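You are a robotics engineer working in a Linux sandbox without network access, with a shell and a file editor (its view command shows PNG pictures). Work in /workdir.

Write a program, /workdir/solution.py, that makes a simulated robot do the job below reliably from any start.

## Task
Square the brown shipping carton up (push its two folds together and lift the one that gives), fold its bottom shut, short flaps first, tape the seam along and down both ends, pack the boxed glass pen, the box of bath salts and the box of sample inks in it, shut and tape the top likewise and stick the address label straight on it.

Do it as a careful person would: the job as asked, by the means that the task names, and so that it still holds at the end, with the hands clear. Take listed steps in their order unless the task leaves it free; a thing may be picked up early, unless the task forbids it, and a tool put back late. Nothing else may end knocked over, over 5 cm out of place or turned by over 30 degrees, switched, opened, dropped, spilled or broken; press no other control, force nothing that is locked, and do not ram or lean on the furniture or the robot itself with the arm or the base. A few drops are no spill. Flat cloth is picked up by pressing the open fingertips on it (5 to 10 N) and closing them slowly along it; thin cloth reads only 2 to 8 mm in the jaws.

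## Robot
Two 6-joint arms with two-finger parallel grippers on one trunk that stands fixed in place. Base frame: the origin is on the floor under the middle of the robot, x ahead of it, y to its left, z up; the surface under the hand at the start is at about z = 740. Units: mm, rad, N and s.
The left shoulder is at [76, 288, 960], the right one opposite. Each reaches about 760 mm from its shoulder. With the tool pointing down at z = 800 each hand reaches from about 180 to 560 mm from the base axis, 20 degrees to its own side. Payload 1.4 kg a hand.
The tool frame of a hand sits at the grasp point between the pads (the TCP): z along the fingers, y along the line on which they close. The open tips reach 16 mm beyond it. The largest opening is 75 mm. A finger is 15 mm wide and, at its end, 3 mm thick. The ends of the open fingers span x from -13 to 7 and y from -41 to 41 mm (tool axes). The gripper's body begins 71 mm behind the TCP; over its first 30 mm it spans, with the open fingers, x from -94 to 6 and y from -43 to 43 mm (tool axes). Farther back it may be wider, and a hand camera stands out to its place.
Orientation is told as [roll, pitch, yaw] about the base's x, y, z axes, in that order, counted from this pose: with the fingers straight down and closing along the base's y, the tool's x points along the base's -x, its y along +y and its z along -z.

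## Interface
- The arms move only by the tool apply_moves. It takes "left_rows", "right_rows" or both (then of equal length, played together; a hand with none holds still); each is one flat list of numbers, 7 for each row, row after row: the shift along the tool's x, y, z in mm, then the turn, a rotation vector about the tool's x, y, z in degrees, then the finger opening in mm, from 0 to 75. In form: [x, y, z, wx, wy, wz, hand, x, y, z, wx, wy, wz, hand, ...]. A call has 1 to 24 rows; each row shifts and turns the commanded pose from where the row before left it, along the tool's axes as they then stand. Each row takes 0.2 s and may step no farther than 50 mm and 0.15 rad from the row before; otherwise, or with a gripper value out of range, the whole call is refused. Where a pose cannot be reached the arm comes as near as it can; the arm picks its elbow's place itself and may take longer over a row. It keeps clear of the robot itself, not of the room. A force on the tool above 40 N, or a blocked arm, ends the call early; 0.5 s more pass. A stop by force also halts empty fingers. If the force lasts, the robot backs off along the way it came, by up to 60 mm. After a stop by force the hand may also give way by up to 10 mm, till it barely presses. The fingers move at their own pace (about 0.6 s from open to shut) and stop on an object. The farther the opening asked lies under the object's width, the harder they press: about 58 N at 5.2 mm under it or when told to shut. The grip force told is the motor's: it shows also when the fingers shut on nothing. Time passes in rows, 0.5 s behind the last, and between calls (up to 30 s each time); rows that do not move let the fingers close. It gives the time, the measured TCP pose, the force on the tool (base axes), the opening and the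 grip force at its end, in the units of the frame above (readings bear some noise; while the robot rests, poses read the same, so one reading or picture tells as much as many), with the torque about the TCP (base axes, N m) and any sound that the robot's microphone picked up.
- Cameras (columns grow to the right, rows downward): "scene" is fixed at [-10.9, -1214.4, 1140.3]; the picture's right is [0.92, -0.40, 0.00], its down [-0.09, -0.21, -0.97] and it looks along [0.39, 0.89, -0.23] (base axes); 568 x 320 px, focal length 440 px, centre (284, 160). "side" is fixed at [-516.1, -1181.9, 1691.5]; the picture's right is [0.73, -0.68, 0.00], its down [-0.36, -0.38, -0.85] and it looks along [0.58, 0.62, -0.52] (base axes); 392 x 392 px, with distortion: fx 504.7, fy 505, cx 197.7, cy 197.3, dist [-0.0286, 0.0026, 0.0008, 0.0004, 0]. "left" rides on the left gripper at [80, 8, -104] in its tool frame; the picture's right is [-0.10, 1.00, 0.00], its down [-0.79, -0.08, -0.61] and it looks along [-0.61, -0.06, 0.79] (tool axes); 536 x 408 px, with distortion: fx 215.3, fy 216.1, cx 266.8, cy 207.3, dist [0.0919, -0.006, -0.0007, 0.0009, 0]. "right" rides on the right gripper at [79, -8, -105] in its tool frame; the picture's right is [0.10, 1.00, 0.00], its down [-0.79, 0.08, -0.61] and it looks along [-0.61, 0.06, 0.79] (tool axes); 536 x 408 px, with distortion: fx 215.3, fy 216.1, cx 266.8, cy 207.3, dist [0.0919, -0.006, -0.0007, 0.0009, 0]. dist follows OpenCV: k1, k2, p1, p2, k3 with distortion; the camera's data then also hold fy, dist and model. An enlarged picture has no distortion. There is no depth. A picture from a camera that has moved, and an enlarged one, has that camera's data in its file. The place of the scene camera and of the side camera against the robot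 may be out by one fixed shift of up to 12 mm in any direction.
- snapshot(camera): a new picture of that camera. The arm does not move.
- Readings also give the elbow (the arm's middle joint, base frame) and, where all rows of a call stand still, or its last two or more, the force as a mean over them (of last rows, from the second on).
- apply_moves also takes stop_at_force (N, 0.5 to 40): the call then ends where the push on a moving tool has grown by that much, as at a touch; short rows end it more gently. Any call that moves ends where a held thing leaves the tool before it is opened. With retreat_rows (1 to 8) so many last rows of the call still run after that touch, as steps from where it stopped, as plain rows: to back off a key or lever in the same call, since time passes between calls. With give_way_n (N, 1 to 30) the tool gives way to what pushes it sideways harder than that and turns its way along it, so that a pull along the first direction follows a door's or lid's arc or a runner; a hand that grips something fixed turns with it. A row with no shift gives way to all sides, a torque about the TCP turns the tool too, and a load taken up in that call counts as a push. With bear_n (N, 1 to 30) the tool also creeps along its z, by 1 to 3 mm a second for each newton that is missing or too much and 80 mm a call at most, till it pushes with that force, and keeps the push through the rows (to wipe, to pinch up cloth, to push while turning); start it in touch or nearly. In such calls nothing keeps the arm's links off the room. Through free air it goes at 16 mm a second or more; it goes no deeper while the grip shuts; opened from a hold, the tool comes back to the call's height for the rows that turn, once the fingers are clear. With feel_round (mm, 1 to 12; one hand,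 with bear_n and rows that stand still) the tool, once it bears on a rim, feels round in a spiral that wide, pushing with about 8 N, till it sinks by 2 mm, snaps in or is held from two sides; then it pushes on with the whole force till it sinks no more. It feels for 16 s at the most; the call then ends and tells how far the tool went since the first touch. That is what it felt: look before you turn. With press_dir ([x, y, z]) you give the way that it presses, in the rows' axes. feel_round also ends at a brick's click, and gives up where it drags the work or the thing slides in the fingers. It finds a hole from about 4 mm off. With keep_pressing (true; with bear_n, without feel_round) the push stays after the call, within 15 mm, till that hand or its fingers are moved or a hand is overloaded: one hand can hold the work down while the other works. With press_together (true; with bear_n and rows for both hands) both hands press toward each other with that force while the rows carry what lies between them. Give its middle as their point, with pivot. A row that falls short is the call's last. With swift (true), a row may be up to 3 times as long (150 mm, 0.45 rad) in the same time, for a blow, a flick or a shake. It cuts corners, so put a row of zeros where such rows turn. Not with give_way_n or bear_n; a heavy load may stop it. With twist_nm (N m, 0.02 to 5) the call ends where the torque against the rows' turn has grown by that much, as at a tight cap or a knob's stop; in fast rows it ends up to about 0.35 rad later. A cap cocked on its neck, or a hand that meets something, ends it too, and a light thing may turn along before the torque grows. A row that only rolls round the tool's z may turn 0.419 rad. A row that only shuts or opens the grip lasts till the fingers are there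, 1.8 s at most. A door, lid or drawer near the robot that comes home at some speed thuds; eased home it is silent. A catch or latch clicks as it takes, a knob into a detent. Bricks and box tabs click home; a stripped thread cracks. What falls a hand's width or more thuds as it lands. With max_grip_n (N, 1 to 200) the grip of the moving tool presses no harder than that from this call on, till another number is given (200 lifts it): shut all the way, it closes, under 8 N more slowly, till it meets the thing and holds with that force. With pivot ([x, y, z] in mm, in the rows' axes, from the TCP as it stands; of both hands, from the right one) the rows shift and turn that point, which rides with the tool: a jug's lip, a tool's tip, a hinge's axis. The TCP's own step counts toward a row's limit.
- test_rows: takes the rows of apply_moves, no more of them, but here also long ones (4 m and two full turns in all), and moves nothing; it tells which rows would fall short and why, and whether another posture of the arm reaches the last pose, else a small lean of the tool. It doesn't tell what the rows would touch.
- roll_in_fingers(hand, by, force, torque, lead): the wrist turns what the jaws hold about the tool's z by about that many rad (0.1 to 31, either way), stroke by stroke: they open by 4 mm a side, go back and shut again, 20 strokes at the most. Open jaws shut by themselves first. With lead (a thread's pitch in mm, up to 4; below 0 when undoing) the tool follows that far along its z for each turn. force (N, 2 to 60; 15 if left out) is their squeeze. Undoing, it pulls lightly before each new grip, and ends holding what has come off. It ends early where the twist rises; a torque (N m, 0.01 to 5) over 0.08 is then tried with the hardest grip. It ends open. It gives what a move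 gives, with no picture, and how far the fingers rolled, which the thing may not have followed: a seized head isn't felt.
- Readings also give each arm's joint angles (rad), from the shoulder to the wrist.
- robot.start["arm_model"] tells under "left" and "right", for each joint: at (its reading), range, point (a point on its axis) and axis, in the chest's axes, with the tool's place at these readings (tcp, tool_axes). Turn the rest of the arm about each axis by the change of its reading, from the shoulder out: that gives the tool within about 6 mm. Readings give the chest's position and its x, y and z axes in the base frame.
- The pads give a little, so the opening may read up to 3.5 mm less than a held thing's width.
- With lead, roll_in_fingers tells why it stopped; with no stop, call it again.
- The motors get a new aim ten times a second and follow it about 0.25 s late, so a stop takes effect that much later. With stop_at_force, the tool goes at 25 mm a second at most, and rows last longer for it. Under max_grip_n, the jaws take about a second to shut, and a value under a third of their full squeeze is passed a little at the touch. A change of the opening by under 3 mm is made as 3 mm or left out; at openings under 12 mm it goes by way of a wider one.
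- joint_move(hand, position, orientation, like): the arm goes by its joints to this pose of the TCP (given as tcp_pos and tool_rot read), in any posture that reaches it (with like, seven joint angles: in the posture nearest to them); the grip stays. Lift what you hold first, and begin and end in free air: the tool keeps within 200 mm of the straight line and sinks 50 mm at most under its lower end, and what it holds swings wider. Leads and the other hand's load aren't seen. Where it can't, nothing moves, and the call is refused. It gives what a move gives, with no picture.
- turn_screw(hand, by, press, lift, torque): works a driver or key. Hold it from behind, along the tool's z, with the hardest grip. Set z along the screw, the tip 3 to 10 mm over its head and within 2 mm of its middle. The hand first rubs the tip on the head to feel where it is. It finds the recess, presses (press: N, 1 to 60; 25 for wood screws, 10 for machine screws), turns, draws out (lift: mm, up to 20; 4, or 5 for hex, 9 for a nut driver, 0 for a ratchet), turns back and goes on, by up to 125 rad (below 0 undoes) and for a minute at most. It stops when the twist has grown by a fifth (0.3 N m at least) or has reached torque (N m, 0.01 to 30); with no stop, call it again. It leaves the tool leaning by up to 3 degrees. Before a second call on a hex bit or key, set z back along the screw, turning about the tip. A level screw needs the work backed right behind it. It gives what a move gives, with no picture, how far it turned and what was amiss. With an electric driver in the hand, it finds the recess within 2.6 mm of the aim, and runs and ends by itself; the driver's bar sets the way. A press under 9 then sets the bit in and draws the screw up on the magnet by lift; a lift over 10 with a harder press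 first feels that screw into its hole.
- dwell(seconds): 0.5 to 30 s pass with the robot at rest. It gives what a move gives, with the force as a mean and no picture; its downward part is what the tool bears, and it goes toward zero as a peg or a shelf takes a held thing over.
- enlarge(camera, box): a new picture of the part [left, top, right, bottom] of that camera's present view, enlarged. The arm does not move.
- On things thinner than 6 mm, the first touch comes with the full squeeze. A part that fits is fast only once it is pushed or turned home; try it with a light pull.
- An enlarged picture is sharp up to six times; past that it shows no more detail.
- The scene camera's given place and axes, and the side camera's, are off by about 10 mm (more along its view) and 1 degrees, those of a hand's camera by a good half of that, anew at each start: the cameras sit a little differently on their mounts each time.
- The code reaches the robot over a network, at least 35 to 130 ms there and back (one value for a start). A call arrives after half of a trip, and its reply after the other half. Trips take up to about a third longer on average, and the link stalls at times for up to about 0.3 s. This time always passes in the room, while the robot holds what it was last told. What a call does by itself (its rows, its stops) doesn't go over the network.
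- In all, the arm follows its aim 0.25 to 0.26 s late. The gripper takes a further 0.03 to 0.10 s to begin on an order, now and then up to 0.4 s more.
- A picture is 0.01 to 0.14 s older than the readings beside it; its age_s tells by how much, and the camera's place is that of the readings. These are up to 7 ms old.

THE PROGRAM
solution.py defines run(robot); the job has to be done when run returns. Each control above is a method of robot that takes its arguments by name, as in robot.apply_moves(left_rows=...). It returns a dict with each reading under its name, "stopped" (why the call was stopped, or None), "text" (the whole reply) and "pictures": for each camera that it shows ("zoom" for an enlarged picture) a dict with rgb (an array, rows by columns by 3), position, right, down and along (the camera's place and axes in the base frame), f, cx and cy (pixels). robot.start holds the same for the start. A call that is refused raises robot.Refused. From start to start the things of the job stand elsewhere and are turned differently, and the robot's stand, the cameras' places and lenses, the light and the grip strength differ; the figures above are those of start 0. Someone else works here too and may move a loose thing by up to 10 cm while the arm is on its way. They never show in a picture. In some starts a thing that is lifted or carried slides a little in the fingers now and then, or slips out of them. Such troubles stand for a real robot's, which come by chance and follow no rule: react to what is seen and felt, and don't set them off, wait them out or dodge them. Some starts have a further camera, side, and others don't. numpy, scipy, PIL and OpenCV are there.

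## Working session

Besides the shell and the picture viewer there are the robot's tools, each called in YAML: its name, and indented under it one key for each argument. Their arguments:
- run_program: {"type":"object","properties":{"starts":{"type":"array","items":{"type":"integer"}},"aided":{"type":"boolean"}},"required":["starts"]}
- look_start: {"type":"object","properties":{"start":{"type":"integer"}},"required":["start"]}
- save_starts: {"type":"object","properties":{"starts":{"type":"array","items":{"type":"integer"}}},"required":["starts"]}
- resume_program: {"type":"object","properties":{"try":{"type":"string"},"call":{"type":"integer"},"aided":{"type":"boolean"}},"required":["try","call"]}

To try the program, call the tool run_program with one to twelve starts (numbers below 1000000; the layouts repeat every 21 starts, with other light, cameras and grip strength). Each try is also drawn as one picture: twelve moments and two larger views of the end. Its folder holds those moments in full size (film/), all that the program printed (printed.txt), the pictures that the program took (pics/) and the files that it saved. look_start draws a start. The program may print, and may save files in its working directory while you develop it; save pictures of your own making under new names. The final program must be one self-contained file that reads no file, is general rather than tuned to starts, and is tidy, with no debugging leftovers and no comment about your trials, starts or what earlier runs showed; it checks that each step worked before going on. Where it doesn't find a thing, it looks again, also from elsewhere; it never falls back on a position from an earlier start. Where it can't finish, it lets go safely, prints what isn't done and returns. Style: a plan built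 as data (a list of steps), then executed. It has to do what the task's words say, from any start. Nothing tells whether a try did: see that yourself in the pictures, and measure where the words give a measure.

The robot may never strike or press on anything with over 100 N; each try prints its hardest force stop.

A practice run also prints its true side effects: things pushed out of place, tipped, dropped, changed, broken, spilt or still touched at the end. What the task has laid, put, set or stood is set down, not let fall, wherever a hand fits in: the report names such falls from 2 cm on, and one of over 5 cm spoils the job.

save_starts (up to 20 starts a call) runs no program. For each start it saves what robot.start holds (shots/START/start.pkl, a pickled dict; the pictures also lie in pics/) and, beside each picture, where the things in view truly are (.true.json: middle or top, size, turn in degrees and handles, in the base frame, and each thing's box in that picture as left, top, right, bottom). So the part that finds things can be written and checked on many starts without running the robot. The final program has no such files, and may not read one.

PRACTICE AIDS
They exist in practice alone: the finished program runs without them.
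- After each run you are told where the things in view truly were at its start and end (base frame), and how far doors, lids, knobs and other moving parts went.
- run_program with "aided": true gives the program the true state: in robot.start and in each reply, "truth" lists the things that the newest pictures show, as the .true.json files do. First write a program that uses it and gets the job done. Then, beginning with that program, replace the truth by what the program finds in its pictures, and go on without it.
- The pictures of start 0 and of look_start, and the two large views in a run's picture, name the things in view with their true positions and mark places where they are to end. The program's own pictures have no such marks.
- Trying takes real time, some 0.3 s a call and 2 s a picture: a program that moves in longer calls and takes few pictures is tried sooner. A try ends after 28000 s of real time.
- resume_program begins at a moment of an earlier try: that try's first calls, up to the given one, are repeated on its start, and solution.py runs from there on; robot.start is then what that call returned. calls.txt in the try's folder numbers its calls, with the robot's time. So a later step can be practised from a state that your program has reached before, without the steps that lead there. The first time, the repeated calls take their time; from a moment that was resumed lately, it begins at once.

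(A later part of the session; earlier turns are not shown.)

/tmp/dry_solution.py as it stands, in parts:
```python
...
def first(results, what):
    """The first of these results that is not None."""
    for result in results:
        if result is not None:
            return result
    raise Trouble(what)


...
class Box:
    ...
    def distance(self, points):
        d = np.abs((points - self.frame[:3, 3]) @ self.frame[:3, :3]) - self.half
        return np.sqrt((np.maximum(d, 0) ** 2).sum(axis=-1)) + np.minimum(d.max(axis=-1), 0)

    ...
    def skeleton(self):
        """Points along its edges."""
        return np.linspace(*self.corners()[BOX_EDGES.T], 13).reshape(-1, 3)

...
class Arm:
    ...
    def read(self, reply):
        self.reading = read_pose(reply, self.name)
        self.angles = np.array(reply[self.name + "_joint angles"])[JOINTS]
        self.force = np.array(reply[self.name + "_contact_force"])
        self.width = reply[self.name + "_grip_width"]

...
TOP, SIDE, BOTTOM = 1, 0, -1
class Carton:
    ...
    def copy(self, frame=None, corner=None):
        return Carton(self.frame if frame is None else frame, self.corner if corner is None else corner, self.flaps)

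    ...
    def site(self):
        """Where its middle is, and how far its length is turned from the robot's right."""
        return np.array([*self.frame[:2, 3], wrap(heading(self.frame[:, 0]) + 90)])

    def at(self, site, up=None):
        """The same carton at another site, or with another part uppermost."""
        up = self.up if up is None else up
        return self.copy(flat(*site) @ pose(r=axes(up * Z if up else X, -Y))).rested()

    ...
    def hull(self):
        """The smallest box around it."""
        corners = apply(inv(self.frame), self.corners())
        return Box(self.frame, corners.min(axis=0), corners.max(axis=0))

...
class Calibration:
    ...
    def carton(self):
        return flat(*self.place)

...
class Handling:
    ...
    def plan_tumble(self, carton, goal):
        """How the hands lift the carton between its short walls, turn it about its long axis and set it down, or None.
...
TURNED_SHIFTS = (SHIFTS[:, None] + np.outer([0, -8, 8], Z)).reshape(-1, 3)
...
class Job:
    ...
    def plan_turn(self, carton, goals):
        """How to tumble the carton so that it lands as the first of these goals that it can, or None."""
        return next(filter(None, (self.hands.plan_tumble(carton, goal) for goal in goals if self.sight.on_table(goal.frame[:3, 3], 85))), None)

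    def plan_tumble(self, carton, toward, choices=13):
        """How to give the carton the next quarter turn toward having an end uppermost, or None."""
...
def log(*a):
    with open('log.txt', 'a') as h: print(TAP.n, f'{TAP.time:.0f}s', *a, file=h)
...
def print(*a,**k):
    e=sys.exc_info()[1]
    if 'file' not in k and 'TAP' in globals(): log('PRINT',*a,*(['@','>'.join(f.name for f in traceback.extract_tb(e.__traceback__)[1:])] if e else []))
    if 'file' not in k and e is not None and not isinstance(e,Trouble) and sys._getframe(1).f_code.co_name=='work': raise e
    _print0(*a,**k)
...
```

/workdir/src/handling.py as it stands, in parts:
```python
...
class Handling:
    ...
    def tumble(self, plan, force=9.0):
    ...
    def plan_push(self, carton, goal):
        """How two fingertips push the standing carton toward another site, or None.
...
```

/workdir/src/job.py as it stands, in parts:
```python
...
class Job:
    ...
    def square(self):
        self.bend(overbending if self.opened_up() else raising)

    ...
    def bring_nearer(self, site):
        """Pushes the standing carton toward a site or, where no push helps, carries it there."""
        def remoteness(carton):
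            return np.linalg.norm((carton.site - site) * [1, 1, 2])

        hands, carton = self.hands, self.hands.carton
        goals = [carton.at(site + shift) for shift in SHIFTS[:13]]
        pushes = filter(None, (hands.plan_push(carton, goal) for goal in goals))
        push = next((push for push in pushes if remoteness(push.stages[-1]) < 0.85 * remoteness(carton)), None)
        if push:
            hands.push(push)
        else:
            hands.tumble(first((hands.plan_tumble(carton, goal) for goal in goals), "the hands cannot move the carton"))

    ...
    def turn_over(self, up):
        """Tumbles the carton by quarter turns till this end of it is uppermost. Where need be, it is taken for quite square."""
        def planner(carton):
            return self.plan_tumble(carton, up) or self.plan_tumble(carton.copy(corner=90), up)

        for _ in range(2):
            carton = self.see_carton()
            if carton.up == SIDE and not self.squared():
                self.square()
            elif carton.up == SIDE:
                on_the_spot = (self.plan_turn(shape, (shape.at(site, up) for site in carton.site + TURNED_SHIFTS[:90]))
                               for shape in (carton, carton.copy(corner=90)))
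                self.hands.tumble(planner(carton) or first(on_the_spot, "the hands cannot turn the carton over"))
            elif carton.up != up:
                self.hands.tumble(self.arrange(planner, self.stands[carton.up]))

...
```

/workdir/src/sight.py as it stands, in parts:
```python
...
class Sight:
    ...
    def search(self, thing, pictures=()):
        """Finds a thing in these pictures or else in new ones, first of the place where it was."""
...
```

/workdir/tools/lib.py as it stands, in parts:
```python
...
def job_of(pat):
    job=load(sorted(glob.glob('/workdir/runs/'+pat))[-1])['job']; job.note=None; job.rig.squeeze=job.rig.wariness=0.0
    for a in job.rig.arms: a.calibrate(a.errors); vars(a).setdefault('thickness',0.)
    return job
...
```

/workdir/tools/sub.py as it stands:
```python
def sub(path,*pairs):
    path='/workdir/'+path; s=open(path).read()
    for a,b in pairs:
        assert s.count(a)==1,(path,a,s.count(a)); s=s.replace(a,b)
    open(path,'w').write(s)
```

```bash
cd /workdir && cat > /tmp/j.py <<'EOF'
import re,glob
rows=[]
for f in sorted(glob.glob('/workdir/runs/10[13567]_*/log.txt')):
    cur=None
    for l in open(f):
        m=re.search(r'roller (\[.*?\]) (\[.*?\])',l)
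        if m:
            k,r=eval(m[1]),eval(m[2])
            if k[0]==138.5: cur=dict(run=f[14:-8],n=l.split()[0],climb=[],snaps=[],stage='stick'); rows.append(cur)
            elif cur:
                if k[0]==130.5 and k[1]>=-4: cur['climb'].append((k[1],r[0],r[2],k[3]))
                if cur.get('pend'): cur['snaps'].append((k[0],k[1],k[2])); cur['pend']=0
        if cur and 'snap' in l: cur['pend']=1
        if cur and ('  taped' in l or 'PRINT tape' in l): cur.setdefault('res',l.split()[-1])
print(len(rows))
import numpy as np
print('reached',np.sort([r['climb'][-1][1] for r in rows if r['climb']]).round().astype(int).tolist())
for r in rows:
    if r.get('res')!='True' or len(r['snaps'])!=1: print(r['run'],r['n'],r['climb'][-1:],r['snaps'],r.get('res'))
EOF
python3 /tmp/j.py
```

```text
69
reached [68, 72, 73, 74, 74, 76, 76, 77, 77, 78, 78, 78, 80, 80, 82, 82, 82, 82, 83, 83, 84, 84, 84, 85, 86, 87, 87, 88, 91, 92, 93, 94, 96, 96, 96, 101, 104, 107, 109, 109, 110, 111, 111, 112, 112, 112, 113, 113, 114, 114, 114, 114, 115, 115, 117, 117, 117, 118, 118, 118, 118, 118, 118, 119, 119, 120, 120, 122]
101_start105 361 [(4.0, 76.1, 12.2, -5.0)] [(-132.4, -48.0, 52.0)] False
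101_start124 819 [(0.0, 84.1, 12.4, -5.0)] [(-132.4, -48.0, 52.0)] False
103_start143 388 [(-4.0, 107.2, 12.0, -5.0)] [(-132.4, -48.0, 52.0)] False
103_start145 339 [(12.0, 104.2, 25.6, -5.0)] [(-100.0, 12.0, 36.0)] False
103_start145 435 [(0.0, 77.8, 9.3, -5.0)] [(50.0, 12.0, 70.0), (-132.4, -48.0, 52.0)] True
105_start200 340 [(0.0, 108.9, 18.0, -5.0)] [(-132.4, -48.0, 52.0)] False
105_start209 836 [(0.0, 117.1, 8.6, -5.0)] [(-132.4, -48.0, 52.0)] False
105_start211 897 [(-4.0, 118.6, 8.9, -5.0)] [(-132.4, -48.0, 52.0)] False
106_start200 334 [(4.0, 73.5, 16.7, -5.0)] [(-130.5, -48.0, 36.0), (-132.4, -48.0, 52.0)] False
106_start200 880 [(4.0, 81.5, 19.7, -5.0)] [(-100.0, 12.0, 36.0)] False
106_start215 789 [] [] tape>tape>stick
107_start200 344 [(8.0, 68.2, 14.1, -5.0)] [(50.0, 12.0, 70.0), (-108.0, 12.0, 36.0)] False
```

```bash
cd /workdir && grep "^276 " runs/097_start103/log.txt | cut -c1-150; grep "^489 " runs/087_start30/log.txt | cut -c1-150;  grep "^337 " runs/089_start59/log.txt | cut -c1-150; grep "^172 " runs/084_start32/log.txt | cut -c1-150; cat src/handling.py
```

```text
276 537s   seen [428.6, -184.6, 2.6] up-1.00 c90.0 [1,84,-1,8] [1,1,0,2] cpu1
276 537s   true [426.3, -184.6, 1.9] up-1.00 c89.3 [0,89,0,89] [0,0,1,0] BAD
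489 838s   seen None cpu6
489 838s   true [408.1, 169.9, 6.9] up-1.00 c88.3 [53,88,53,90] [1,-1,0,1] BAD
489 838s   AID
337 606s   seen None cpu20
337 606s   true [354.5, -216.6, 45.4] up-1.00 c53.1 [1,1,0,-1] [1,0,1,1] BAD
337 606s   AID
337 606s PRINT fold the short flaps of the bottom: there is no room to work in @ fold_short_flaps>arrange>roomiest>first
172 346s   seen [437.1, -237.2, -9.8] up0.00 c92.3 [1,0,-3,2] [1,-1,3,5] cpu9
172 346s   true [433.2, -237.7, -10.3] up-0.00 c91.6 [0,0,0,0] [0,0,0,0] 
172 346s   end True cpu9
172 346s CHECKPOINT s9
172 346s STEP 9 stand the carton bottom up
# ----------------------------------------------------------------------------------------------------------------------
# Handling the carton with the fingertips
# ----------------------------------------------------------------------------------------------------------------------


def downward_turns(count, rolls):
    """Orientations of a tool, spread evenly from straight down to a little above level."""
    k = np.arange(count) + 0.5
    heights, bearings = -1 + 1.15 * k / count, k * np.pi * (3 - np.sqrt(5))
    ways = np.column_stack([np.sqrt(1 - heights ** 2) * np.cos(bearings), np.sqrt(1 - heights ** 2) * np.sin(bearings), heights])
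    return np.array([axes(way, Z) @ rot(Z, roll) for way in ways for roll in np.arange(rolls) * 360 / rolls])


COARSE_TURNS, FINE_TURNS = downward_turns(90, 16), downward_turns(220, 16)
RISE = 20                                                         # how far over their middles the upright carton's walls are clamped
STEEPEST = 13                                                     # fingertips that point down farther slide on an upright wall
LEVEL_TURNS = np.array([axes(rot(Z, swing) @ rot(X, -pitch) @ Y, Z) @ rot(Z, roll)
                        for pitch in (8, STEEPEST) for swing in range(-44, 17, 4) for roll in range(0, 360, 20)])
TABLE_TOP = Box(pose(), [0, -2000, 0], [2000, 2000, TABLE])


def touching(point, normal, turns):
    """For each orientation, the tool's pose with which the fingertips touch a surface at this point."""
    depth = (-(normal @ turns) @ TIP_CORNERS.T).max(axis=-1)
    return poses_of(point + depth[..., None] * normal - turns @ TIP, turns)


def fingertip_layers(points, normals, lean, weight=1.0, turns=FINE_TURNS, steady=True, sliding=0.0):
    """The poses with which closed fingertips may touch each of these points, leaning by so much at most, and their costs.

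    A steady hand keeps its orientation. Sliding is the cost of a pose in which the fingertips slide on upright card."""
    leans = np.degrees(np.arccos(-normals @ turns[:, :, 2].T))
    allowed = leans < lean
    useful = allowed.all(axis=0) if steady else allowed.any(axis=0)
    slides = (normals[:, 2:] < 0.65) & (-turns[:, 2, 2] > np.sin(np.radians(STEEPEST)))
    return dict(layers=[touching(point, normal, turns[useful]) for point, normal in zip(points, normals)],
                costs=np.where(allowed, weight * (leans / 60) ** 2 + sliding * slides, np.inf)[:, useful], links=steady or None)


def paired_turns(rolls, leans):
    """Orientations with which both open fingertips touch a face that looks along y, and which may follow which."""
    turns = np.array([rot(Y, roll) @ axes(-Y, X) @ rot(Y, lean) for roll in rolls for lean in leans])
    roll, lean = np.divmod(np.arange(len(turns)), len(leans))
    return turns, (roll[:, None] == roll) & (np.abs(lean[:, None] - lean) <= 2), np.tile(leans, len(rolls))


Carry = namedtuple("Carry", "ways grips pushes end")
Bend = namedtuple("Bend", "ways bed phases")
Press = namedtuple("Press", "ways stages tracks pushes braces", defaults=[{}])
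Fold = namedtuple("Fold", "press wall_of sense angles")
Creasing = namedtuple("Creasing", "walls sense lean last place radii moments")
Touch = namedtuple("Touch", "tip tilt force opening", defaults=[0 * Z, 0])
Hold = namedtuple("Hold", "corner left right")
Phase = namedtuple("Phase", "holds settle wait", defaults=[False, 0])

DRAGS = [(lean, [x, y, 9], [190, -y, 12.5]) for lean in (30, 40) for x, y in ((-40, 0), (-80, 0), (-80, -40), (-80, 40))]
SET = 0.6                                                         # the share of a bend that a crease keeps
SHORT_FOLD = Creasing(SHORT_WALLS, 1, 80, 148, 0, ([0, 90, 148], [62, 56, 38]), ([17, 60, 90, 150], [350, 370, 260, 170]))
LONG_FOLD = Creasing(LONG_WALLS, 1, 80, 90, -20, ([0, 90], [60, 54]), ([14, 25, 55, 70, 90], [350, 430, 430, 340, 260]))
SPREADING = Creasing(LONG_WALLS, -1, 95, 20, -30, ([0, 20], [62, 62]), ([14, 25], [350, 430]))


def row_at(rows, place):
    """What lies at a place between rows."""
    k = min(int(place), len(rows) - 2)
    return (k + 1 - place) * np.array(rows[k]) + (place - k) * np.array(rows[k + 1])


def inward_and_up(normal):
    """The direction into a surface, and the one up its slope, which fades as the surface comes level."""
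    normal = unit(normal)
    slope = Z - normal[2] * normal
    return np.array([-normal, slope / max(np.linalg.norm(slope), 0.5)])


def stroke(creasing, start):
    """Rows of a flap's angle, the fingertips' distance from its crease and their force, for folding it on from an angle."""
    angles = np.linspace(start, creasing.last, 2 + int((creasing.last - start) / 18))
    radii, moments = np.interp(angles, *creasing.radii), np.interp(angles, *creasing.moments)
    return np.column_stack([angles, radii, moments * np.minimum((angles - start) / (15 + 0.4 * start), 1) / radii])


def at_folds(corner, share=1.0, left_off=(0, 0, 0), right_off=(0, 0, 0)):
    """The left fingertips on the table at the left fold, and the right ones pushing the right fold toward them."""
    sine, cosine, beyond = np.sin(np.radians(corner)), np.cos(np.radians(corner)), max(corner - 90, 0)
    fold = np.array([LENGTH / 2 + WIDTH * cosine + BOARD * sine + 5 - beyond / 15, 0, WIDTH * sine - 3.2 + beyond / 10])
    force = share * np.interp(corner, [5, 8, 12, 20, 30, 45, 60, 90], [24, 22, 19, 14, 10, 7, 5, 4])
    push, down = force * unit(fold + LENGTH / 2 * X), (2 + 0.15 * force) * (not np.any(left_off))
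    return Hold(corner, Touch(np.add([-117, 0, 1], left_off), np.interp(corner, [60, 100], [45, 57]), push * [1, 1, 0] - down * Z),
                Touch(fold + right_off, np.interp(corner, [0, 30, 80, 110], [0, -10, -10, 8]), -push))


def astride(corner, along=0.0, down=0.0, right_off=(0, 0, 0), left_off=(0, 0, 0), opening=32):
    """The right fingers astride the raised fold, one on the upper wall and one on the right wall; the left ones at the left fold."""
    tilt, slope = np.interp(corner, [104, 136], [-30, -10]), np.radians(max(corner, 60))
    half = rot(Y, -tilt) @ X * opening / 2
    fold = LENGTH / 2 * X + rot(Y, -corner) @ X * WIDTH + BOARD * np.array([1 / np.tan(slope / 2), 0, 2])
    on_wall = fold + 2 * half[2] * np.array([1 / np.tan(slope), 0, 1])
    return Hold(corner, at_folds(max(corner, 100), 0.7, left_off).left,
                Touch(on_wall - half + right_off, tilt, np.array([-along, 0, -down]), opening))


ASIDE = (-115, 0, 170)


def raising(corner):
    """The phases that push the two folds together until the walls lean past upright, and let them spring back."""
    def beyond(*angles):
        return [at_folds(max(angle, corner)) for angle in angles]
    return [Phase([at_folds(corner, 0, (-18, 0, 40), (15, 0, 48)), at_folds(corner, 0, (-7, 0, 0.5), (10, 0, 0))], settle=True),
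            Phase([at_folds(corner, 0)] + beyond(2, 5, 8, 13)),
            Phase(beyond(19, 24, 30, 42, 54)),
            Phase(beyond(66, 78, 90, 100, 108, 116), wait=12),
            Phase([at_folds(104, 0), at_folds(90, 0), at_folds(76, 0), at_folds(62, 0, (-12, 0, 3), (12, 0, 0)),
                   at_folds(62, 0, (-24, 0, 45), (17, 0, 50))])]


def overbending(corner, wait=15):
    """The phases that take the walls from their resting angle to their stop, from where they spring back square."""
    return [Phase([astride(corner, right_off=(12, 0, 34)), astride(corner, right_off=(11, 0, 6))], settle=True),
            Phase([astride(corner, 0, 1, (9, 0, 0)), astride(corner, 1, 1.5), astride((corner + 90) / 2, 3, 2.5), astride(90, 3.5, 3),
                   astride(102, 3.5, 4), astride(114, 1, 7.5)]),
            Phase([astride(114, 0.5, 7.5, left_off=off) for off in ((-26, 0, 10), (-62, 0, 60), ASIDE)]),
            Phase([astride(angle, 0, 7, left_off=ASIDE) for angle in (121, 128, 136)], wait=wait),
            Phase([astride(angle, 0, down, (4, 0, 0), ASIDE) for angle, down in ((125, 4), (114, 3), (102, 2), (90, 1))]
                  + [astride(90, 0, 0, off, ASIDE) for off in ((10, 0, 6), (14, 0, 36))])]


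class Handling:
    """What the two hands do with the carton."""

    def __init__(self, rig):
        self.rig, self.carton, self.guesses, self.bent = rig, None, [], []

    def place_carton(self, carton):
        self.carton = carton
        self.rig.obstacles["carton"] = carton.boxes()

    def expect(self, carton, *alternatives, bent=()):
        """Notes what the carton should be like after the next action, what else it may be like, and which flaps are bent."""
        self.guesses, self.bent = [carton, self.carton, *alternatives], bent

    def has_room(self, stages, margin=3.0):
        """Whether the carton keeps clear of all other things in these stages."""
        def apart(boxes, others):
            points = np.vstack([other.skeleton() for other in others])
            return all(box.distance(points).min() > max(margin - self.rig.squeeze, 1) for box in boxes)

        ours = [box for stage in stages for box in ([stage.hull()] if stage.corner < 100 else stage.boxes())]
        return apart(ours, self.rig.besides("carton")) and apart(self.rig.besides("carton"), ours)

    def go_to(self, ways, grips=None):
        """Takes the hands through free air to where their ways begin."""
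        self.rig.fingers(grips or dict.fromkeys(ways, 0))
        self.rig.gather({arm: way.qs[0] for arm, way in ways.items()})
        self.rig.settle(*ways, within=1.2)
        self.note("arrived")

    def plan_touches(self, tracks, stages, leans, away=((20, 0), (20, 0)), **limits):
        """Ways for the closed fingertips along rows of points and normals, leaning by so much at most.

        They begin and end away from the surface: off it and above it by the first of these pairs, and by the others in turn."""
        rows = [0, *range(len(stages)), *[-1] * (len(away) - 1)]
        offs, heights = np.array([away[0], *[(0, 0)] * len(stages), *away[1:]]).T
        wishes, touched = {}, [[TABLE_TOP, *stages[row].boxes()] for row in rows]
        for arm, track in tracks.items():
            points, normals = np.array(track)[rows].swapaxes(0, 1)
            points = points + offs[:, None] * normals + np.outer(heights, Z)
            lean = np.broadcast_to(leans[arm], len(stages))[rows, None]
            wishes[arm] = dict(**fingertip_layers(points, normals, lean, **limits), grip=0, ignore=("carton", "table"), room=4, touched=touched)
        return self.rig.plan_both(wishes)

    def plan_slide(self, carton, goal):
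        """How two fingertips drag the flat carton to another site, or None."""
        stages = [carton] + [carton.copy(frame) for frame in line([carton.frame, goal.frame], 40, 8)]
        for lean, *spots in DRAGS if self.has_room(stages[2:] + stages[-1:]) else ():
            tracks = {arm: np.array([apply(bed_of(stage), spot) for stage in stages]) for arm, spot in zip(self.rig.arms, spots)}
            ways = self.plan_touches({arm: [(point, Z) for point in track] for arm, track in tracks.items()}, stages, dict.fromkeys(tracks, lean))
            if ways:
                return Carry(ways, None, {arm: unit(track[-1] - track[0] + 1e-6) for arm, track in tracks.items()}, stages[-1])
        return None

    def slide(self, plan):
        rig, ways = self.rig, plan.ways
        self.expect(plan.end)
        self.go_to(ways)
        rig.straight({arm: way.poses[[1, 1]] for arm, way in ways.items()}, {arm: [0 * Z, -5 * Z] for arm in ways}, rows=3)
        rig.straight({arm: way.poses[2:-1] for arm, way in ways.items()}, {arm: 1.7 * plan.pushes[arm] - 5 * Z for arm in ways}, step=10)
        self.place_carton(plan.end)
        rig.straight({arm: way.poses[-2:] for arm, way in ways.items()}, rows=3)

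    def plan_bending(self, carton, phases):
        """How both hands' closed fingertips go through the holds of these phases on the lying carton, or None."""
        def hand(touch, pitch):
            turned = bed[:3, :3] @ rot(X, pitch) @ axes(rot(Y, -touch.tilt) @ -Z, -Y)
            return pose(apply(bed, touch.tip) - turned @ TIP, turned)
        bed, holds, pitches = bed_of(carton), [hold for phase in phases for hold in phase.holds], np.arange(-24, 49, 12)
        stages = [lying_carton(bed, hold.corner) for hold in holds]
        ways = self.has_room(stages[::2]) and self.rig.plan_both({
            arm: dict(layers=[[hand(getattr(hold, arm.name), pitch) for pitch in pitches] for hold in holds], costs=(pitches / 40) ** 2,
                      links=np.abs(pitches[:, None] - pitches) <= 12, grip=getattr(holds[0], arm.name).opening, ignore=("carton", "table"), room=2,
                      touched=[[TABLE_TOP, *stage.boxes()] for stage in stages])
            for arm in self.rig.arms})
        return Bend(ways, bed, phases) if ways else None

    def bend(self, plan):
        """Takes the fingertips through the phases, and checks that the carton keeps up with them."""
        rig, (ways, bed, phases), done = self.rig, plan, 0
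        self.expect(*(lying_carton(bed, corner) for corner in (phases[-1].holds[-1].corner + 3, 78, 48, 32, 16)))
        self.go_to(ways, {arm: getattr(phases[0].holds[0], arm.name).opening for arm in ways})
        for phase in phases:
            part, done = slice(done, done + len(phase.holds)), done + len(phase.holds)
            thrusts = {arm: [bed[:3, :3] @ getattr(hold, arm.name).force for hold in phase.holds] for arm in ways}
            rig.straight({arm: way.poses[part] for arm, way in ways.items()}, thrusts, rows=4)
            self.place_carton(lying_carton(bed, phase.holds[-1].corner))
            self.note("bent", phase.holds[-1].corner)
            if phase.settle:
                rig.settle(rig.right, within=0.6)
            if max(gap(arm.tool, arm.target)[0] for arm in ways) > 28:
                raise Trouble("the fingertips have slipped off the carton")
            if phase.wait:
                rig.call("dwell", seconds=phase.wait)

    def plan_tumble(self, carton, goal):
        """How the hands lift the carton between its short walls, turn it about its long axis and set it down, or None.

        The left hand's open fingertips turn it; it pivots on the closed fingertips of the right."""
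        rig = self.rig
        frames = [carton.copy(frame).rested().frame for frame in line([carton.frame, goal.frame], 70, 15)]
        frames = [carton.frame] * 2 + [shifted(frame, 20 * Z) for frame in [carton.frame] + frames] + frames[-1:] * 2
        stages = [carton.copy(frame) for frame in frames]
        if not self.has_room([carton.copy(frame) for frame in line(frames[3:], 25, 7.6)], 12):
            return None
        spot = np.array([0, BOARD / 2, RISE * (TOP in (carton.up, goal.up))])
        faces = {arm: np.array([stage.wall(carton.short_wall(arm.side)) for stage in stages]) @ pose(spot) for arm in rig.arms}
        for face in faces.values():
            face[[0, -1]] = face[[0, -1]] @ pose(22 * Y)
        turns, links, leans = paired_turns(np.arange(0, 360, 15), np.arange(-21, 29, 7))
        drives = faces[rig.left][:, None] @ touching(0 * Y, Y, turns)
        on_wall = spot[2] + 41 * np.abs(turns[:, 2, 1]) < HEIGHT / 2 - 10
        costs = np.where(on_wall & (-drives[..., 2, 2] <= np.sin(np.radians(STEEPEST))), (leans / 25) ** 2, np.inf)
        pivots = fingertip_layers(faces[rig.right][:, :3, 3], faces[rig.right][:, :3, 1], 36, 3, LEVEL_TURNS)
        scene = dict(ignore=("carton",), touched=[stage.boxes() for stage in stages])
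        ways = rig.plan_both({rig.left: dict(layers=drives, costs=costs, links=links, grip=75, **scene), rig.right: dict(**pivots, grip=0, **scene)})
        pushes = {arm: -face[:, :3, 1] for arm, face in faces.items()}
        return Carry(ways, {rig.left: 75, rig.right: 0}, pushes, stages[-1]) if ways else None

    def tumble(self, plan, force=9.0):
        rig, (ways, grips, pushes, end) = self.rig, plan
        self.expect(end, self.carton.at(end.site))
        self.go_to(ways, grips)
        rig.straight({arm: shifted(way.poses[1], 2 * pushes[arm][1]) for arm, way in ways.items()}, rows=5)
        rig.straight({arm: way.poses[1] for arm, way in ways.items()}, {arm: force * pushes[arm][1] for arm in ways}, rows=4)
        self.note("clamped")
        rig.straight({arm: way.poses[2:-1] for arm, way in ways.items()}, {arm: force * pushes[arm][2:-1] for arm in ways}, step=12, degrees=3)
        self.note("carried")
        self.place_carton(end)
        rig.straight({arm: way.poses[-2:] for arm, way in ways.items()}, rows=4)

    def bear(self, plan, places, extras, share=1.0):
        """Takes the fingertips to places on their ways, counted in stages, with a share of their pushes and of some extra ones."""
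        goals, forces = {}, {}
        for arm, place in places.items():
            k, poses = min(int(place), len(plan.stages) - 2), plan.ways[arm].poses
            goals[arm] = blend(poses[k + 1], poses[k + 2], place - k)
            forces[arm] = share * (row_at(plan.pushes[arm], place) + extras[arm] @ inward_and_up(row_at(plan.tracks[arm], place)[1]))
        self.rig.straight(goals, forces, rows=2)

    def work_along(self, plan, parts, within, hold=0):
        """Takes the fingertips through the stages in so many steps each, pushing into the card and up along it as hard as it takes to
        keep within so many mm of their ways. Gives the place that they have got to and their extra pushes."""
        self.go_to(plan.ways)
        extras, last = dict.fromkeys(plan.ways, np.zeros(2)), len(plan.stages) - 1
        for place in [*np.linspace(0, last, int(last * parts) + 1), *[last] * hold]:
            bracing = [arm for arm, since in plan.braces.items() if place > since]
            extras.update(dict.fromkeys(bracing, np.zeros(2)))
            ways = {arm: inward_and_up(row_at(plan.tracks[arm], place)[1]) for arm in extras if arm not in bracing}
            for _ in range(4 if place == last else 6):
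                self.bear(plan, dict.fromkeys(extras, place), extras)
                lags = np.array([ways[arm] @ arm.lag() for arm in ways])
                lags[:, 1] -= np.clip(lags[:, 1], -3, 3)
                for arm, lag in zip(ways, lags):
                    extras[arm] = np.clip(extras[arm] + 0.6 * lag * [arm.stiffness(ways[arm][0]), arm.stiffness(Z)], [-5, -3], [9, 5])
                self.note("borne", place, *(arm.thrust for arm in self.rig.arms))
                if np.abs(lags).max() < within / 2 if place == last else max(lags.max(), -lags[:, 1].min()) < within:
                    break
            if lags[:, 0].max() > 12 or max(np.linalg.norm(arm.lag()) for arm in ways) > 22:
                return place - 0.01, extras
            if place == last and hold:
                self.rig.call("dwell", seconds=2)
        return last, extras

    def pull_up(self, arms):
        """Takes hands that have lost their way on the carton straight up from where they are."""
        self.rig.straight({arm: arm.tool for arm in arms}, rows=2)
        for arm, _ in product(arms, range(3)):
            with suppress(Trouble):
                self.rig.straight({arm: shifted(arm.target, 25 * Z - 6 * unit((arm.target[:3, 3] - arm.chain.points[0]) * [1, 1, 0]))})

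    def plan_push(self, carton, goal):
        """How two fingertips push the standing carton toward another site, or None.

        They slide on its walls. So they either shove it crosswise by a long wall, or move it lengthwise and turn it by its short walls;
        where these are out of reach, they guide or turn it between its long walls."""
        def between_long_walls(lever):
            leftward = np.sign(seam_of(carton)[1, 1]) * Y
            return {arm: (arm.side * ((WIDTH / 2 + BOARD) * leftward + lever * np.cross(Z, leftward)), arm.side * leftward) for arm in arms}

        turning, arms = goal.site[2] - carton.site[2], self.rig.arms
        midway = seam_of(carton.at((carton.site + goal.site) / 2))
        lengthwise, crosswise, _ = (goal.site - carton.site) * [1, 1, 0] @ midway[:3, :3]
        normal, lever = -np.sign(crosswise) * Y, np.clip(140 * turning / (abs(lengthwise) + 1), -45, 45)
        shove = (abs(crosswise) / 6, crosswise * midway[:3, 1] + np.clip(turning, -abs(crosswise) / 2, abs(crosswise) / 2) * Z,
                 {arm: ((WIDTH / 2 + BOARD) * normal - 70 * arm.side * X, normal) for arm in arms})
        twirl = (max(abs(lengthwise) / 6, abs(turning) / 3), lengthwise * midway[:3, 0] + turning * Z,
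                 {arm: (-arm.side * ((LENGTH / 2 + BOARD) * X + lever * Y), -arm.side * X) for arm in arms})
        guide = (abs(crosswise) / 7, crosswise * midway[:3, 1], between_long_walls(0))
        swing = (min(abs(turning) / 15, 1), np.clip(turning, -30, 30) * Z, between_long_walls(60 * np.sign(turning)))
        for need, move, touches in sorted([shove, twirl, guide, swing], key=lambda choice: -choice[0]):
            stages = [carton] + [carton.copy(frame) for frame in line([carton.frame, carton.at(carton.site + move).frame], 30, 12)]
            tracks = {arm: [(apply(seam, point - 42 * Z), seam[:3, :3] @ normal) for seam in map(seam_of, stages)] for arm, (point, normal) in touches.items()}
            ways = need >= 1 and self.has_room(stages[1:]) and self.plan_touches(
                tracks, stages, dict.fromkeys(arms, 70), [(20, 0), (16, 0), (30, 130)], weight=2, turns=COARSE_TURNS, steady=False)
            if ways:
                return Press(ways, stages, tracks, dict.fromkeys(arms, np.zeros((len(stages), 3))))
        return None

    def push(self, plan):
        self.expect(plan.stages[-1])
        place, _ = self.work_along(plan, 2, 4)
        self.note("pushed")
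        self.rig.obstacles["carton"] = self.carton.boxes() + plan.stages[-1].boxes()
        if place < len(plan.stages) - 1:
            self.pull_up(plan.ways)
        else:
            self.rig.straight({arm: way.poses[-2:] for arm, way in plan.ways.items()})

    def plan_folding(self, carton, creasing):
        """How the closed fingertips fold two upper flaps, inward or outward by the sense of the creasing; or None.

        The short flaps are folded together; a tube that stands askew would collapse between sliding fingertips. Of the long ones, the
        first is folded while the other hand holds the carton low on the second flap, and the second while the first is held down."""
        askew = carton.up == BOTTOM and creasing is SHORT_FOLD and abs(carton.corner - 90) > 3
        carton, end, arms, sense = carton.copy(corner=90), carton.up, self.rig.arms, creasing.sense
        wall_of = {arm: carton.short_wall(arm.side) if creasing.walls == SHORT_WALLS else carton.long_wall(arm.side) for arm in arms}
        starts = {arm: np.clip(sense * carton.flaps[wall, end], -20, 80) for arm, wall in wall_of.items()}
        strokes = {arm: stroke(creasing, starts[arm] if creasing is LONG_FOLD else min(starts.values())) for arm in arms}
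        angles, tracks, pushes, braces, leans = {}, {}, {}, {}, dict.fromkeys(arms, creasing.lean)
        if creasing is LONG_FOLD:
            second, leader = sorted(arms, key=lambda arm: starts[arm] - 8 * arm.side)
            holding = [[starts[second] + 1.4 * push, 34, push] for push in strokes[leader][:, 2] * np.cos(np.radians(strokes[leader][:, 0]))]
            holding[-1], count = [starts[second] - 12, 40, 0], len(strokes[second]) + 1
            braces[leader], leans[leader] = len(holding) - 1, [creasing.lean] * len(holding) + [36] * count
            strokes = {leader: np.vstack([strokes[leader], [[90, 54, 14]] * count]),
                       second: np.vstack([holding, [starts[second] - 8, 60, 0], strokes[second]])}
        for arm in arms:
            angles[arm], radii, forces = strokes[arm].T
            faces = np.array([carton.flap(wall_of[arm], end, sense * angle) for angle in angles[arm]]) @ np.diag([1, sense, 1, 1])
            tracks[arm] = [(apply(face, [creasing.place * arm.side, BOARD / 2, radius]), face[:3, 1]) for face, radius in zip(faces, radii)]
            pushes[arm] = -faces[:, :3, 1] * forces[:, None]
        for arm, since in braces.items():
            pushes[arm][since:] -= pushes[self.rig.other(arm)][since:] * [1, 1, 0]
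        stages = [carton.folded([wall_of[arms[0]]], end, sense * ours).folded([wall_of[arms[1]]], end, sense * theirs)
                  for ours, theirs in zip(*angles.values())]
        ways = self.plan_touches(tracks, stages, leans, [(14, 0), (0, 0)], weight=4, turns=COARSE_TURNS, steady=False, sliding=15 * askew)
        return ways and Fold(Press(ways, stages, tracks, pushes, braces), wall_of, sense, angles)

    def fold(self, plan, hold=3):
        """Folds flaps step by step, holds them for their creases to set, and lets them spring back. Tells whether they went all the way."""
        (press, wall_of, sense, angles), carton = plan, self.carton
        flaps = [(wall, carton.up) for wall in wall_of.values()]
        self.expect(carton, bent=flaps)
        place, extras = self.work_along(press, 2.3, 6, hold)
        self.note("folded", place)
        places, backs = np.linspace(0, place, 200), {}
        for arm, wall in wall_of.items():
            passed = np.interp(places, range(len(press.stages)), angles[arm])
            resting = max(SET * passed[-1], sense * carton.flaps[wall, carton.up])
            backs[arm] = [max(places[passed <= angle], default=0) for angle in np.linspace(passed[-1], resting - 6, 5)[1:]]
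            carton = carton.folded([wall], carton.up, sense * resting)
        self.expect(carton, bent=flaps)
        if place < len(press.stages) - 1:
            self.pull_up(press.ways)
            return False
        for k, share in enumerate((0.6, 0.3, 0.1, 0)):
            self.bear(press, {arm: back[k] for arm, back in backs.items()}, extras, share)
        self.place_carton(carton)
        self.rig.straight({arm: shifted(arm.target, 22 * unit(0.7 * Z + row_at(press.tracks[arm], back[-1])[1])) for arm, back in backs.items()})
        with suppress(Trouble):
            self.rig.straight({arm: shifted(arm.target, 20 * Z) for arm in backs})
        return True
```

```bash
cd /workdir && grep "sites\|table" runs/107_start220/log.txt | cut -c1-260; cat > /tmp/t.py <<'EOF'
exec(open('/workdir/tools/lib.py').read())
job=job_of('107_start220/ck_*_s9.pkl'); c=job.hands.carton; rig=job.rig
print(c.site,c.corner)
for k,v in rig.obstacles.items():
    if k!='carton':
        pts=c.hull().skeleton(); print(k,[round(b.distance(pts).min()) for b in v])
def tr(c):
    t0=time.time()
    a=job.plan_tumble(c,BOTTOM) or job.plan_tumble(c.copy(corner=90),BOTTOM)
    b=a or job.plan_turn(c,(c.at(s,BOTTOM) for s in c.site+TURNED_SHIFTS[:90]))
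    return bool(a),b and b.end.site.round(),round(time.time()-t0)
for sq in (0,1.5,3,6):
    rig.squeeze=sq; print(sq,tr(c))
for d in ([0,-30,0],[15,0,0],[-15,0,0],[0,30,0],[0,0,5],[0,0,-5]):
  for sq in (0,3,6):
    rig.squeeze=sq; r=tr(c.at(c.site+d)); print(d,sq,r)
    if r[1] is not None: break
EOF
python3 /tmp/t.py
```

```text
43 94s STEP 2 find the table and the things on it
52 110s   table [ 179.1 -889.9] -0.8 board [ 734.6 -334.6]
52 110s   sites {1: [450, -165, 3], -1: [430, -170, 3], 0: [380.0, -215.0, 3.0]} {1: 40, -1: 40} {1: [390.0, -195.0, 11.0], -1: [430.0, -170.0, 3.0]} [ 450 -165    3]
[ 389.2 -266.2    4. ] 92.0950070850426
room [110, 214, 611]
label [174, 214]
bath salts [438]
pen [370]
inks [445]
tape gun [235, 299, 352]
0 (False, None, 9)
1.5 (False, array([ 404., -266.,   -4.]), 3)
3 (False, array([ 404., -266.,   -4.]), 3)
6 (False, array([ 404., -266.,   -4.]), 3)
[0, -30, 0] 0 (False, None, 9)
[0, -30, 0] 3 (False, None, 9)
[0, -30, 0] 6 (False, None, 11)
[15, 0, 0] 0 (False, array([ 404., -266.,   -4.]), 2)
[-15, 0, 0] 0 (False, array([ 359., -236.,   -4.]), 6)
[0, 30, 0] 0 (True, array([ 430., -170.,    3.]), 0)
[0, 0, 5] 0 (False, None, 8)
[0, 0, 5] 3 (False, None, 9)
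[0, 0, 5] 6 (False, None, 10)
[0, 0, -5] 0 (False, array([ 389., -266.,   -1.]), 2)
```

```bash
cd /workdir && cat src/carton.py; for d in runs/10[13567]_*; do echo $d $(grep -o "0: \[[^]]*\]" $d/log.txt | head -1) $(grep -B4 "STEP 9" $d/log.txt | grep seen | tail -1| grep -o "seen [^]]*\]") ; done
```

```text
# ----------------------------------------------------------------------------------------------------------------------
# The carton
# ----------------------------------------------------------------------------------------------------------------------

LENGTH, WIDTH, HEIGHT, FLAP, BOARD = 230.0, 150.0, 111.0, 76.0, 3.5
WALLS = ("front", "right", "back", "left")
SHORT_WALLS, LONG_WALLS = ("left", "right"), ("front", "back")
TOP, SIDE, BOTTOM = 1, 0, -1


class Carton:
    """The carton's frame lies in its middle, x toward its right wall and z toward its top.

    The corner angle is 0 when it is flat and 90 when it is square; a flap's angle is 0 in line with its wall
    and 90 when it is shut."""

    def __init__(self, frame, corner=90.0, flaps=None):
        self.frame, self.corner = frame, corner
        self.flaps = dict(flaps or {(wall, end): 0.0 for wall in WALLS for end in (TOP, BOTTOM)})

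    def copy(self, frame=None, corner=None):
        return Carton(self.frame if frame is None else frame, self.corner if corner is None else corner, self.flaps)

    @property
    def up(self):
        """What is uppermost: its top, a side or its bottom."""
        return int(round(self.frame[2, 2]))

    @property
    def site(self):
        """Where its middle is, and how far its length is turned from the robot's right."""
        return np.array([*self.frame[:2, 3], wrap(heading(self.frame[:, 0]) + 90)])

    def at(self, site, up=None):
        """The same carton at another site, or with another part uppermost."""
        up = self.up if up is None else up
        return self.copy(flat(*site) @ pose(r=axes(up * Z if up else X, -Y))).rested()

    def folded(self, walls, end, angle):
        """The same carton with the flaps of these walls at an angle."""
        return Carton(self.frame, self.corner, {**self.flaps, **{(wall, end): angle for wall in walls}})

    def wall(self, name):
        """The frame in the middle of a wall's board, with y pointing out of the carton and z toward its top."""
        across = rot(Z, -self.corner)[:, 0]
        middle, turned = {"front": (-across * WIDTH / 2, 0), "right": (X * LENGTH / 2, -self.corner),
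                          "back": (across * WIDTH / 2, 180), "left": (-X * LENGTH / 2, 180 - self.corner)}[name]
        return self.frame @ pose(middle, rot(Z, turned)) @ pose(Y * BOARD / 2)

    def flap(self, name, end, angle=None):
        """The frame in the middle of a flap's crease, with y on its outer side and z toward its free edge."""
        angle = self.flaps[name, end] if angle is None else angle
        height = HEIGHT / 2 - (BOARD if name in SHORT_WALLS else 0)
        return self.wall(name) @ pose(Z * end * height, np.diag([end, 1.0, end]) @ rot(X, angle))

    def short_wall(self, side):
        """The short wall on the robot's left (1) or right (-1)."""
        return max(SHORT_WALLS, key=lambda name: side * self.wall(name)[1, 3])

    def long_wall(self, side):
        """The long wall that is farther from the robot (1) or nearer (-1)."""
        return max(LONG_WALLS, key=lambda name: side * self.wall(name)[0, 3])

    def panels(self):
        """A box for each wall and flap."""
        boxes = {}
        for name in WALLS:
            half = np.array([WIDTH, BOARD, HEIGHT - 2 * BOARD] if name in SHORT_WALLS else [LENGTH, BOARD, HEIGHT]) / 2
            boxes[name] = Box(self.wall(name), -half, half)
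            for end in (TOP, BOTTOM):
                boxes[name, end] = Box(self.flap(name, end), [3 - half[0], -BOARD / 2, 0], [half[0] - 3, BOARD / 2, FLAP])
        return boxes

    def boxes(self):
        return list(self.panels().values())

    def corners(self):
        return np.vstack([box.corners() for box in self.boxes()])

    def hull(self):
        """The smallest box around it."""
        corners = apply(inv(self.frame), self.corners())
        return Box(self.frame, corners.min(axis=0), corners.max(axis=0))

    def rested(self):
        """The same carton, lowered or raised on to the table."""
        return self.copy(shifted(self.frame, Z * (TABLE - self.corners()[:, 2].min())))


def lying_carton(bed, corner):
    """The carton on its front wall, whose middle is at a frame on the table, with its x along the frame's."""
    across = WIDTH / 2 * rot(Y, -corner)[:, 0]
    return Carton(bed @ pose(across + BOARD * Z, axes(Y, X)), corner)


def bed_of(carton):
    """The frame on the table under the middle of the lying carton's front wall."""
    return flat(*apply(carton.frame, rot(Z, -carton.corner)[:, 0] * -WIDTH / 2)[:2], carton.site[2] - 90)


def seam_of(carton):
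    """The frame in the middle of the standing carton's upper face, with x along the seam to the robot's right."""
    return flat(*carton.site[:2], carton.site[2] - 90, carton.frame[2, 3] + (HEIGHT + BOARD) / 2)
runs/101_start105 0: [365.0, -200.0, 3.0] seen [373.0, -194.0, 1.9]
runs/101_start107 0: [335.0, -230.0, 3.0] seen [350.3, -224.4, 2.0]
runs/101_start112 0: [395.0, -200.0, 3.0] seen [400.9, -201.5, 3.8]
runs/101_start122 0: [365.0, -185.0, 3.0] seen [368.7, -194.1, 3.2]
runs/101_start124 0: [320.0, -230.0, 3.0] seen [333.2, -234.0, 1.8]
runs/101_start99 0: [320.0, -230.0, 3.0] seen [317.5, -207.3, 3.4]
runs/103_start126 0: [365.0, -200.0, 3.0] seen [375.6, -193.2, 2.6]
runs/103_start128 0: [335.0, -230.0, 3.0] seen [349.1, -219.8, 2.4]
runs/103_start131 0: [410.0, -200.0, 3.0] seen [420.8, -198.7, 2.3]
runs/103_start141 0: [320.0, -230.0, 3.0] seen [319.9, -229.4, 4.2]
runs/103_start143 0: [350.0, -185.0, 3.0] seen [364.9, -194.6, 3.4]
runs/103_start145 0: [335.0, -230.0, 3.0] seen [349.6, -231.2, 1.3]
runs/105_start200 0: [425.0, -200.0, -5.0] seen [433.9, -217.6, -5.7]
runs/105_start201 0: [380.0, -200.0, -5.0] seen [394.7, -197.3, -2.7]
runs/105_start207 0: [410.0, -200.0, 3.0] seen [423.5, -200.6, 4.3]
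runs/105_start209 0: [440.0, -200.0, -5.0] seen [447.0, -199.0, -4.4]
runs/105_start211 0: [410.0, -200.0, -5.0] seen [420.4, -216.9, -2.8]
runs/105_start213 0: [410.0, -200.0, -5.0] seen [418.8, -202.6, -7.8]
runs/106_start200 0: [425.0, -200.0, -5.0] seen [427.8, -208.3, -5.1]
runs/106_start201 0: [395.0, -215.0, -5.0] seen [408.2, -213.8, -3.4]
runs/106_start214 0: [410.0, -200.0, 3.0] seen [407.6, -197.0, 3.2]
runs/106_start215 0: [410.0, -200.0, 3.0] seen [416.2, -205.1, 2.3]
runs/106_start216 0: [410.0, -200.0, -5.0] seen [424.7, -196.1, -3.8]
runs/106_start217 0: [395.0, -200.0, 3.0] seen [410.1, -211.0, 6.4]
runs/107_start200 0: [425.0, -200.0, -5.0] seen [432.2, -218.1, -5.7]
runs/107_start206 0: [365.0, -200.0, 3.0] seen [378.4, -205.2, 3.7]
runs/107_start212 0: [350.0, -245.0, 3.0] seen [361.0, -246.5, 1.9]
runs/107_start218 0: [410.0, -200.0, -5.0] seen [420.2, -205.1, -4.8]
runs/107_start219 0: [470.0, -200.0, -5.0] seen [467.9, -203.7, -4.3]
runs/107_start220 0: [380.0, -215.0, 3.0] seen [389.2, -266.2, 4.0]
```

```bash
cd /workdir && python3 - <<'EOF'
exec(open('/workdir/tools/sub.py').read())
sub('src/handling.py',
('''        """How two fingertips push the standing carton toward another site, or None.

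        They slide on its walls. So they either shove it crosswise by a long wall, or move it lengthwise and turn it by its short walls;
        where these are out of reach, they guide or turn it between its long walls."""''',
'''        """How two fingertips push the squared carton toward another site, or None.

        They slide on its walls. So they move it lengthwise and turn it by its short walls or, if it stands, shove it crosswise by a long
        wall; where these are out of reach, they guide or turn it between its long walls."""'''),
("sorted([shove, twirl, guide, swing], key=","sorted([twirl] if carton.up == SIDE else [shove, twirl, guide, swing], key="))
sub('src/job.py',
('"""Pushes the standing carton toward a site or,','"""Pushes the carton toward a site or,'),
('''        """Tumbles the carton by quarter turns till this end of it is uppermost. Where need be, it is taken for quite square."""
''','''        """Tumbles the carton by quarter turns till this end of it is uppermost. Where need be, it is taken for quite square, or pushed."""
'''),
('''                self.hands.tumble(planner(carton) or first(on_the_spot, "the hands cannot turn the carton over"))
''','''                plan = planner(carton) or next(filter(None, on_the_spot), None)
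                if plan:
                    self.hands.tumble(plan)
                else:
                    self.bring_nearer(self.sites[SIDE] if up == BOTTOM else self.stands[TOP])
'''))
EOF
cat > /tmp/t.py <<'EOF'
exec(open('/workdir/tools/lib.py').read())
job=job_of('107_start220/ck_*_s9.pkl'); c=job.hands.carton; rig=job.rig
for d in ([0,0,0],[0,-30,0],[0,-60,0],[0,0,5],[0,50,12],[0,50,20],[0,-20,-15],[40,-30,5],[0,150,5]):
    k=c.at(c.site+d); p=job.hands.plan_push(k,k.at(job.sites[SIDE])); print(d,p and p.stages[-1].site.round())
EOF
python3 /tmp/t.py; ls -t exp | head -5; cat exp/$(ls -t exp | head -1); cat dev/harness.py | head -90
```

```text
[0, 0, 0] [ 386. -215.    3.]
[0, -30, 0] [ 384. -215.    3.]
[0, -60, 0] [ 382. -215.    3.]
[0, 0, 5] [ 384. -215.    3.]
[0, 50, 12] [ 389. -214.    3.]
[0, 50, 20] [ 388. -213.    3.]
[0, -20, -15] [ 394. -216.    3.]
[40, -30, 5] [ 420. -211.    3.]
[0, 150, 5] [ 399. -213.    3.]
r.py
x.py
settle.py
fr.py
fr5.py
RESUME='101_start107/ck_0744*'; STOP_AFTER=19
# ---- development harness (never part of the final program) ----
import pickle, os, sys, time, traceback, io
np.set_printoptions(suppress=True, linewidth=220, precision=1)
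class _P(pickle.Pickler):
    def persistent_id(self, o):
        if isinstance(o, type) and globals().get(o.__name__) is o and o.__module__ == __name__: return ('cls', o.__name__)
        if isinstance(o, Tap): return ('tap', '')
    def reducer_override(self, o):
        c = type(o)
        if globals().get(c.__name__) is c and c.__module__ == __name__ and not isinstance(o, BaseException):
            d = dict(o.__dict__)
            if c is Picture:
                d = {k: v for k, v in d.items() if k not in ('colour','tint','warmth','likes','brightness')}; d['rgb'] = cv2.imencode('.png', d['rgb'].astype(np.uint8))[1]
            return object.__new__, (c,), d
        return NotImplemented
class _U(pickle.Unpickler):
    def persistent_load(self, p): return globals()[p[1]] if p[0] == 'cls' else globals().get('TAP')
def _fix(self, d):
    self.__dict__.update(d); self.rgb = (self.rgb if self.rgb.ndim == 3 else cv2.imdecode(self.rgb, 1)).astype(np.float32); self.likes = {}
Picture.__setstate__ = _fix
def dump(o, f):
    with open(f, 'wb') as h: _P(h).dump(o)
def load(f):
    with open(f, 'rb') as h: return _U(h).load()
SHORT = lambda n: n.replace('brown shipping carton', 'c').replace(' flap', '').replace('box of ', '').replace('boxed glass ', '').replace(' ', '_')
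class Tap:
    def __init__(s, robot):
        s.time = 0; s.robot = robot; s.start = robot.start; s.Refused = robot.Refused; s.n = 0; s.truth = {}; s.log = []; s.see(robot.start); s.verbose = True; s.heard_ = []; s.heard = []
    def see(s, r):
        for t in r.get('truth') or []: s.truth[SHORT(t['name'])] = dict(t, n=s.n)
    def __getattr__(s, name):
        def f(**kw):
            r = getattr(s.robot, name)(**kw); s.n += 1; s.see(r)
            extra = [l for l in r['text'].split('\n') if l and not l.startswith(('time', 'left_', 'right_', 'chest', 'left joints', 'right joints', 'taken', 'stops so far', 'stopped in')) and 'of its own' not in l]
            s.heard = getattr(s,'heard_',[]); s.heard_ = s.heard = s.heard + [e for e in extra if 'heard' in e]
            s.time = r.get('time', getattr(s, 'time', 0))
            if (extra and not globals().get('DRY')) or r['stopped']: log('  >>', r['stopped'] or '', [e[:200] for e in extra])
            return r
        return f
def log(*a):
    with open('log.txt', 'a') as h: print(TAP.n, f'{TAP.time:.0f}s', *a, file=h)
def hinges():
    t = TAP.truth; g = lambda k: ('%4.0f' % t[k]['now'] + ('' if t[k]['n'] == TAP.n else '?')) if k in t else '   -'
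    c = t.get('c', {})
    return 'walls' + g('c_right_wall') + g('c_back_wall') + g('c_left_wall') + ' bot(l,r,f,b)' + ''.join(g(f'c_{k}_bottom') for k in ('left', 'right', 'front', 'back')) + ' top' + ''.join(g(f'c_{k}_top') for k in ('left', 'right', 'front', 'back')) + f" c{c.get('centre')} yaw {c.get('yaw')} tilt {c.get('tilt')}" + ('' if c.get('n') == TAP.n else '?')
def show(*arms, tag=''):
    for a in arms:
        print(TAP.n, tag, a.name[0], 'tip', apply(a.tool, TIP), 'err', apply(a.tool, TIP) - apply(a.target, TIP), 'dq', np.degrees(a.q - a.goal), 'F', a.force, 'w', a.width)
def scene(name, cam='scene', at=None, span=500):
    p = Picture(TAP.start['pictures'][cam]) if cam in TAP.start.get('pictures', {}) else TAP.cams[cam]
    if at is None: d = TAP.snapshot(camera=cam)['pictures'][cam]
    else:
        c = apply(inv(p.read), at); u, v = p.project(c)[0]; hh = min(p.focal[0] * span / 2 / c[2], p.height / 2); hw = min(hh * p.width / p.height, p.width / 2)
        u = np.clip(u, hw, p.width - hw); v = np.clip(v, hh, p.height - hh)
        d = TAP.enlarge(camera=cam, box=[int(u - hw), int(v - hh), int(u + hw), int(v + hh)])['pictures']['zoom']
    cv2.imwrite(f'v{TAP.n:04d}_{name}.png', d['rgb'][..., ::-1])
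def checkpoint(job, name):
    dump(dict(job=job, n=TAP.n, truth=TAP.truth, cams=TAP.cams), f'ck_{TAP.n:04d}_{name}.pkl'); log('CHECKPOINT', name)
def begin(robot, resume=None):
    global TAP
    TAP = Tap(robot)
    if resume:
        import glob
        d = load(sorted(glob.glob('/workdir/runs/' + resume))[-1]); TAP.n = d['n']; TAP.truth = d['truth']; TAP.cams = d['cams']; TAP.see(robot.start)
        d['job'].rig.heard=''; d['job'].rig.squeeze=d['job'].rig.wariness=0.0; [vars(a).setdefault('adrift',False) for a in d['job'].rig.arms]
        return d['job']
    TAP.cams = {c: Picture(p) for c, p in robot.start['pictures'].items()}
def draw(im, pic, segs, col, scale=1):
    for a, b in segs:
        P = np.linspace(a, b, 10); P = P[P[:, 2] > 10]
        if len(P) > 1: cv2.polylines(im, [(((pic.project(P) + .5) * scale - .5) * 16).round().astype(np.int32)], False, col, 1, cv2.LINE_AA, 4)
def sheet(tiles, cols, out='/tmp/m.png'):
    h = max(t.shape[0] for t in tiles); w = max(t.shape[1] for t in tiles)
    M = np.zeros((h * ((len(tiles) + cols - 1) // cols), w * cols, 3), np.uint8)
    for k, t in enumerate(tiles): M[k // cols * h:k // cols * h + t.shape[0], k % cols * w:k % cols * w + t.shape[1]] = t
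    cv2.imwrite(out, M[..., ::-1])
def truth_carton(t=None, G=np.eye(4)):
    t = t or TAP.truth; parts = {k: v for k, v in t.items() if k.startswith('c_') and 'now' in v}
    newest = max(v.get('n', 0) for v in parts.values()); fresh = {k: v for k, v in parts.items() if v.get('n', 0) == newest}
    ws = [(v.get('n', 0), v['now'] if 'back' not in k else 180 - v['now']) for k, v in parts.items() if k.endswith('wall')]
    c = Carton(np.eye(4), max(ws)[1] if ws else 2.0)
    for (w, e) in c.flaps:
        k = f"c_{w}_{'top' if e > 0 else 'bottom'}"
        if k in parts: c.flaps[w, e] = parts[k]['now']
    P = c.panels(); A, B = [], []
    for k, v in fresh.items():
        _, w, kind = k.split('_')
        if kind == 'wall': A.append(P[w].frame[:3, 3]); B.append(v['centre'])
        else:
            e = 1 if kind == 'top' else -1
```

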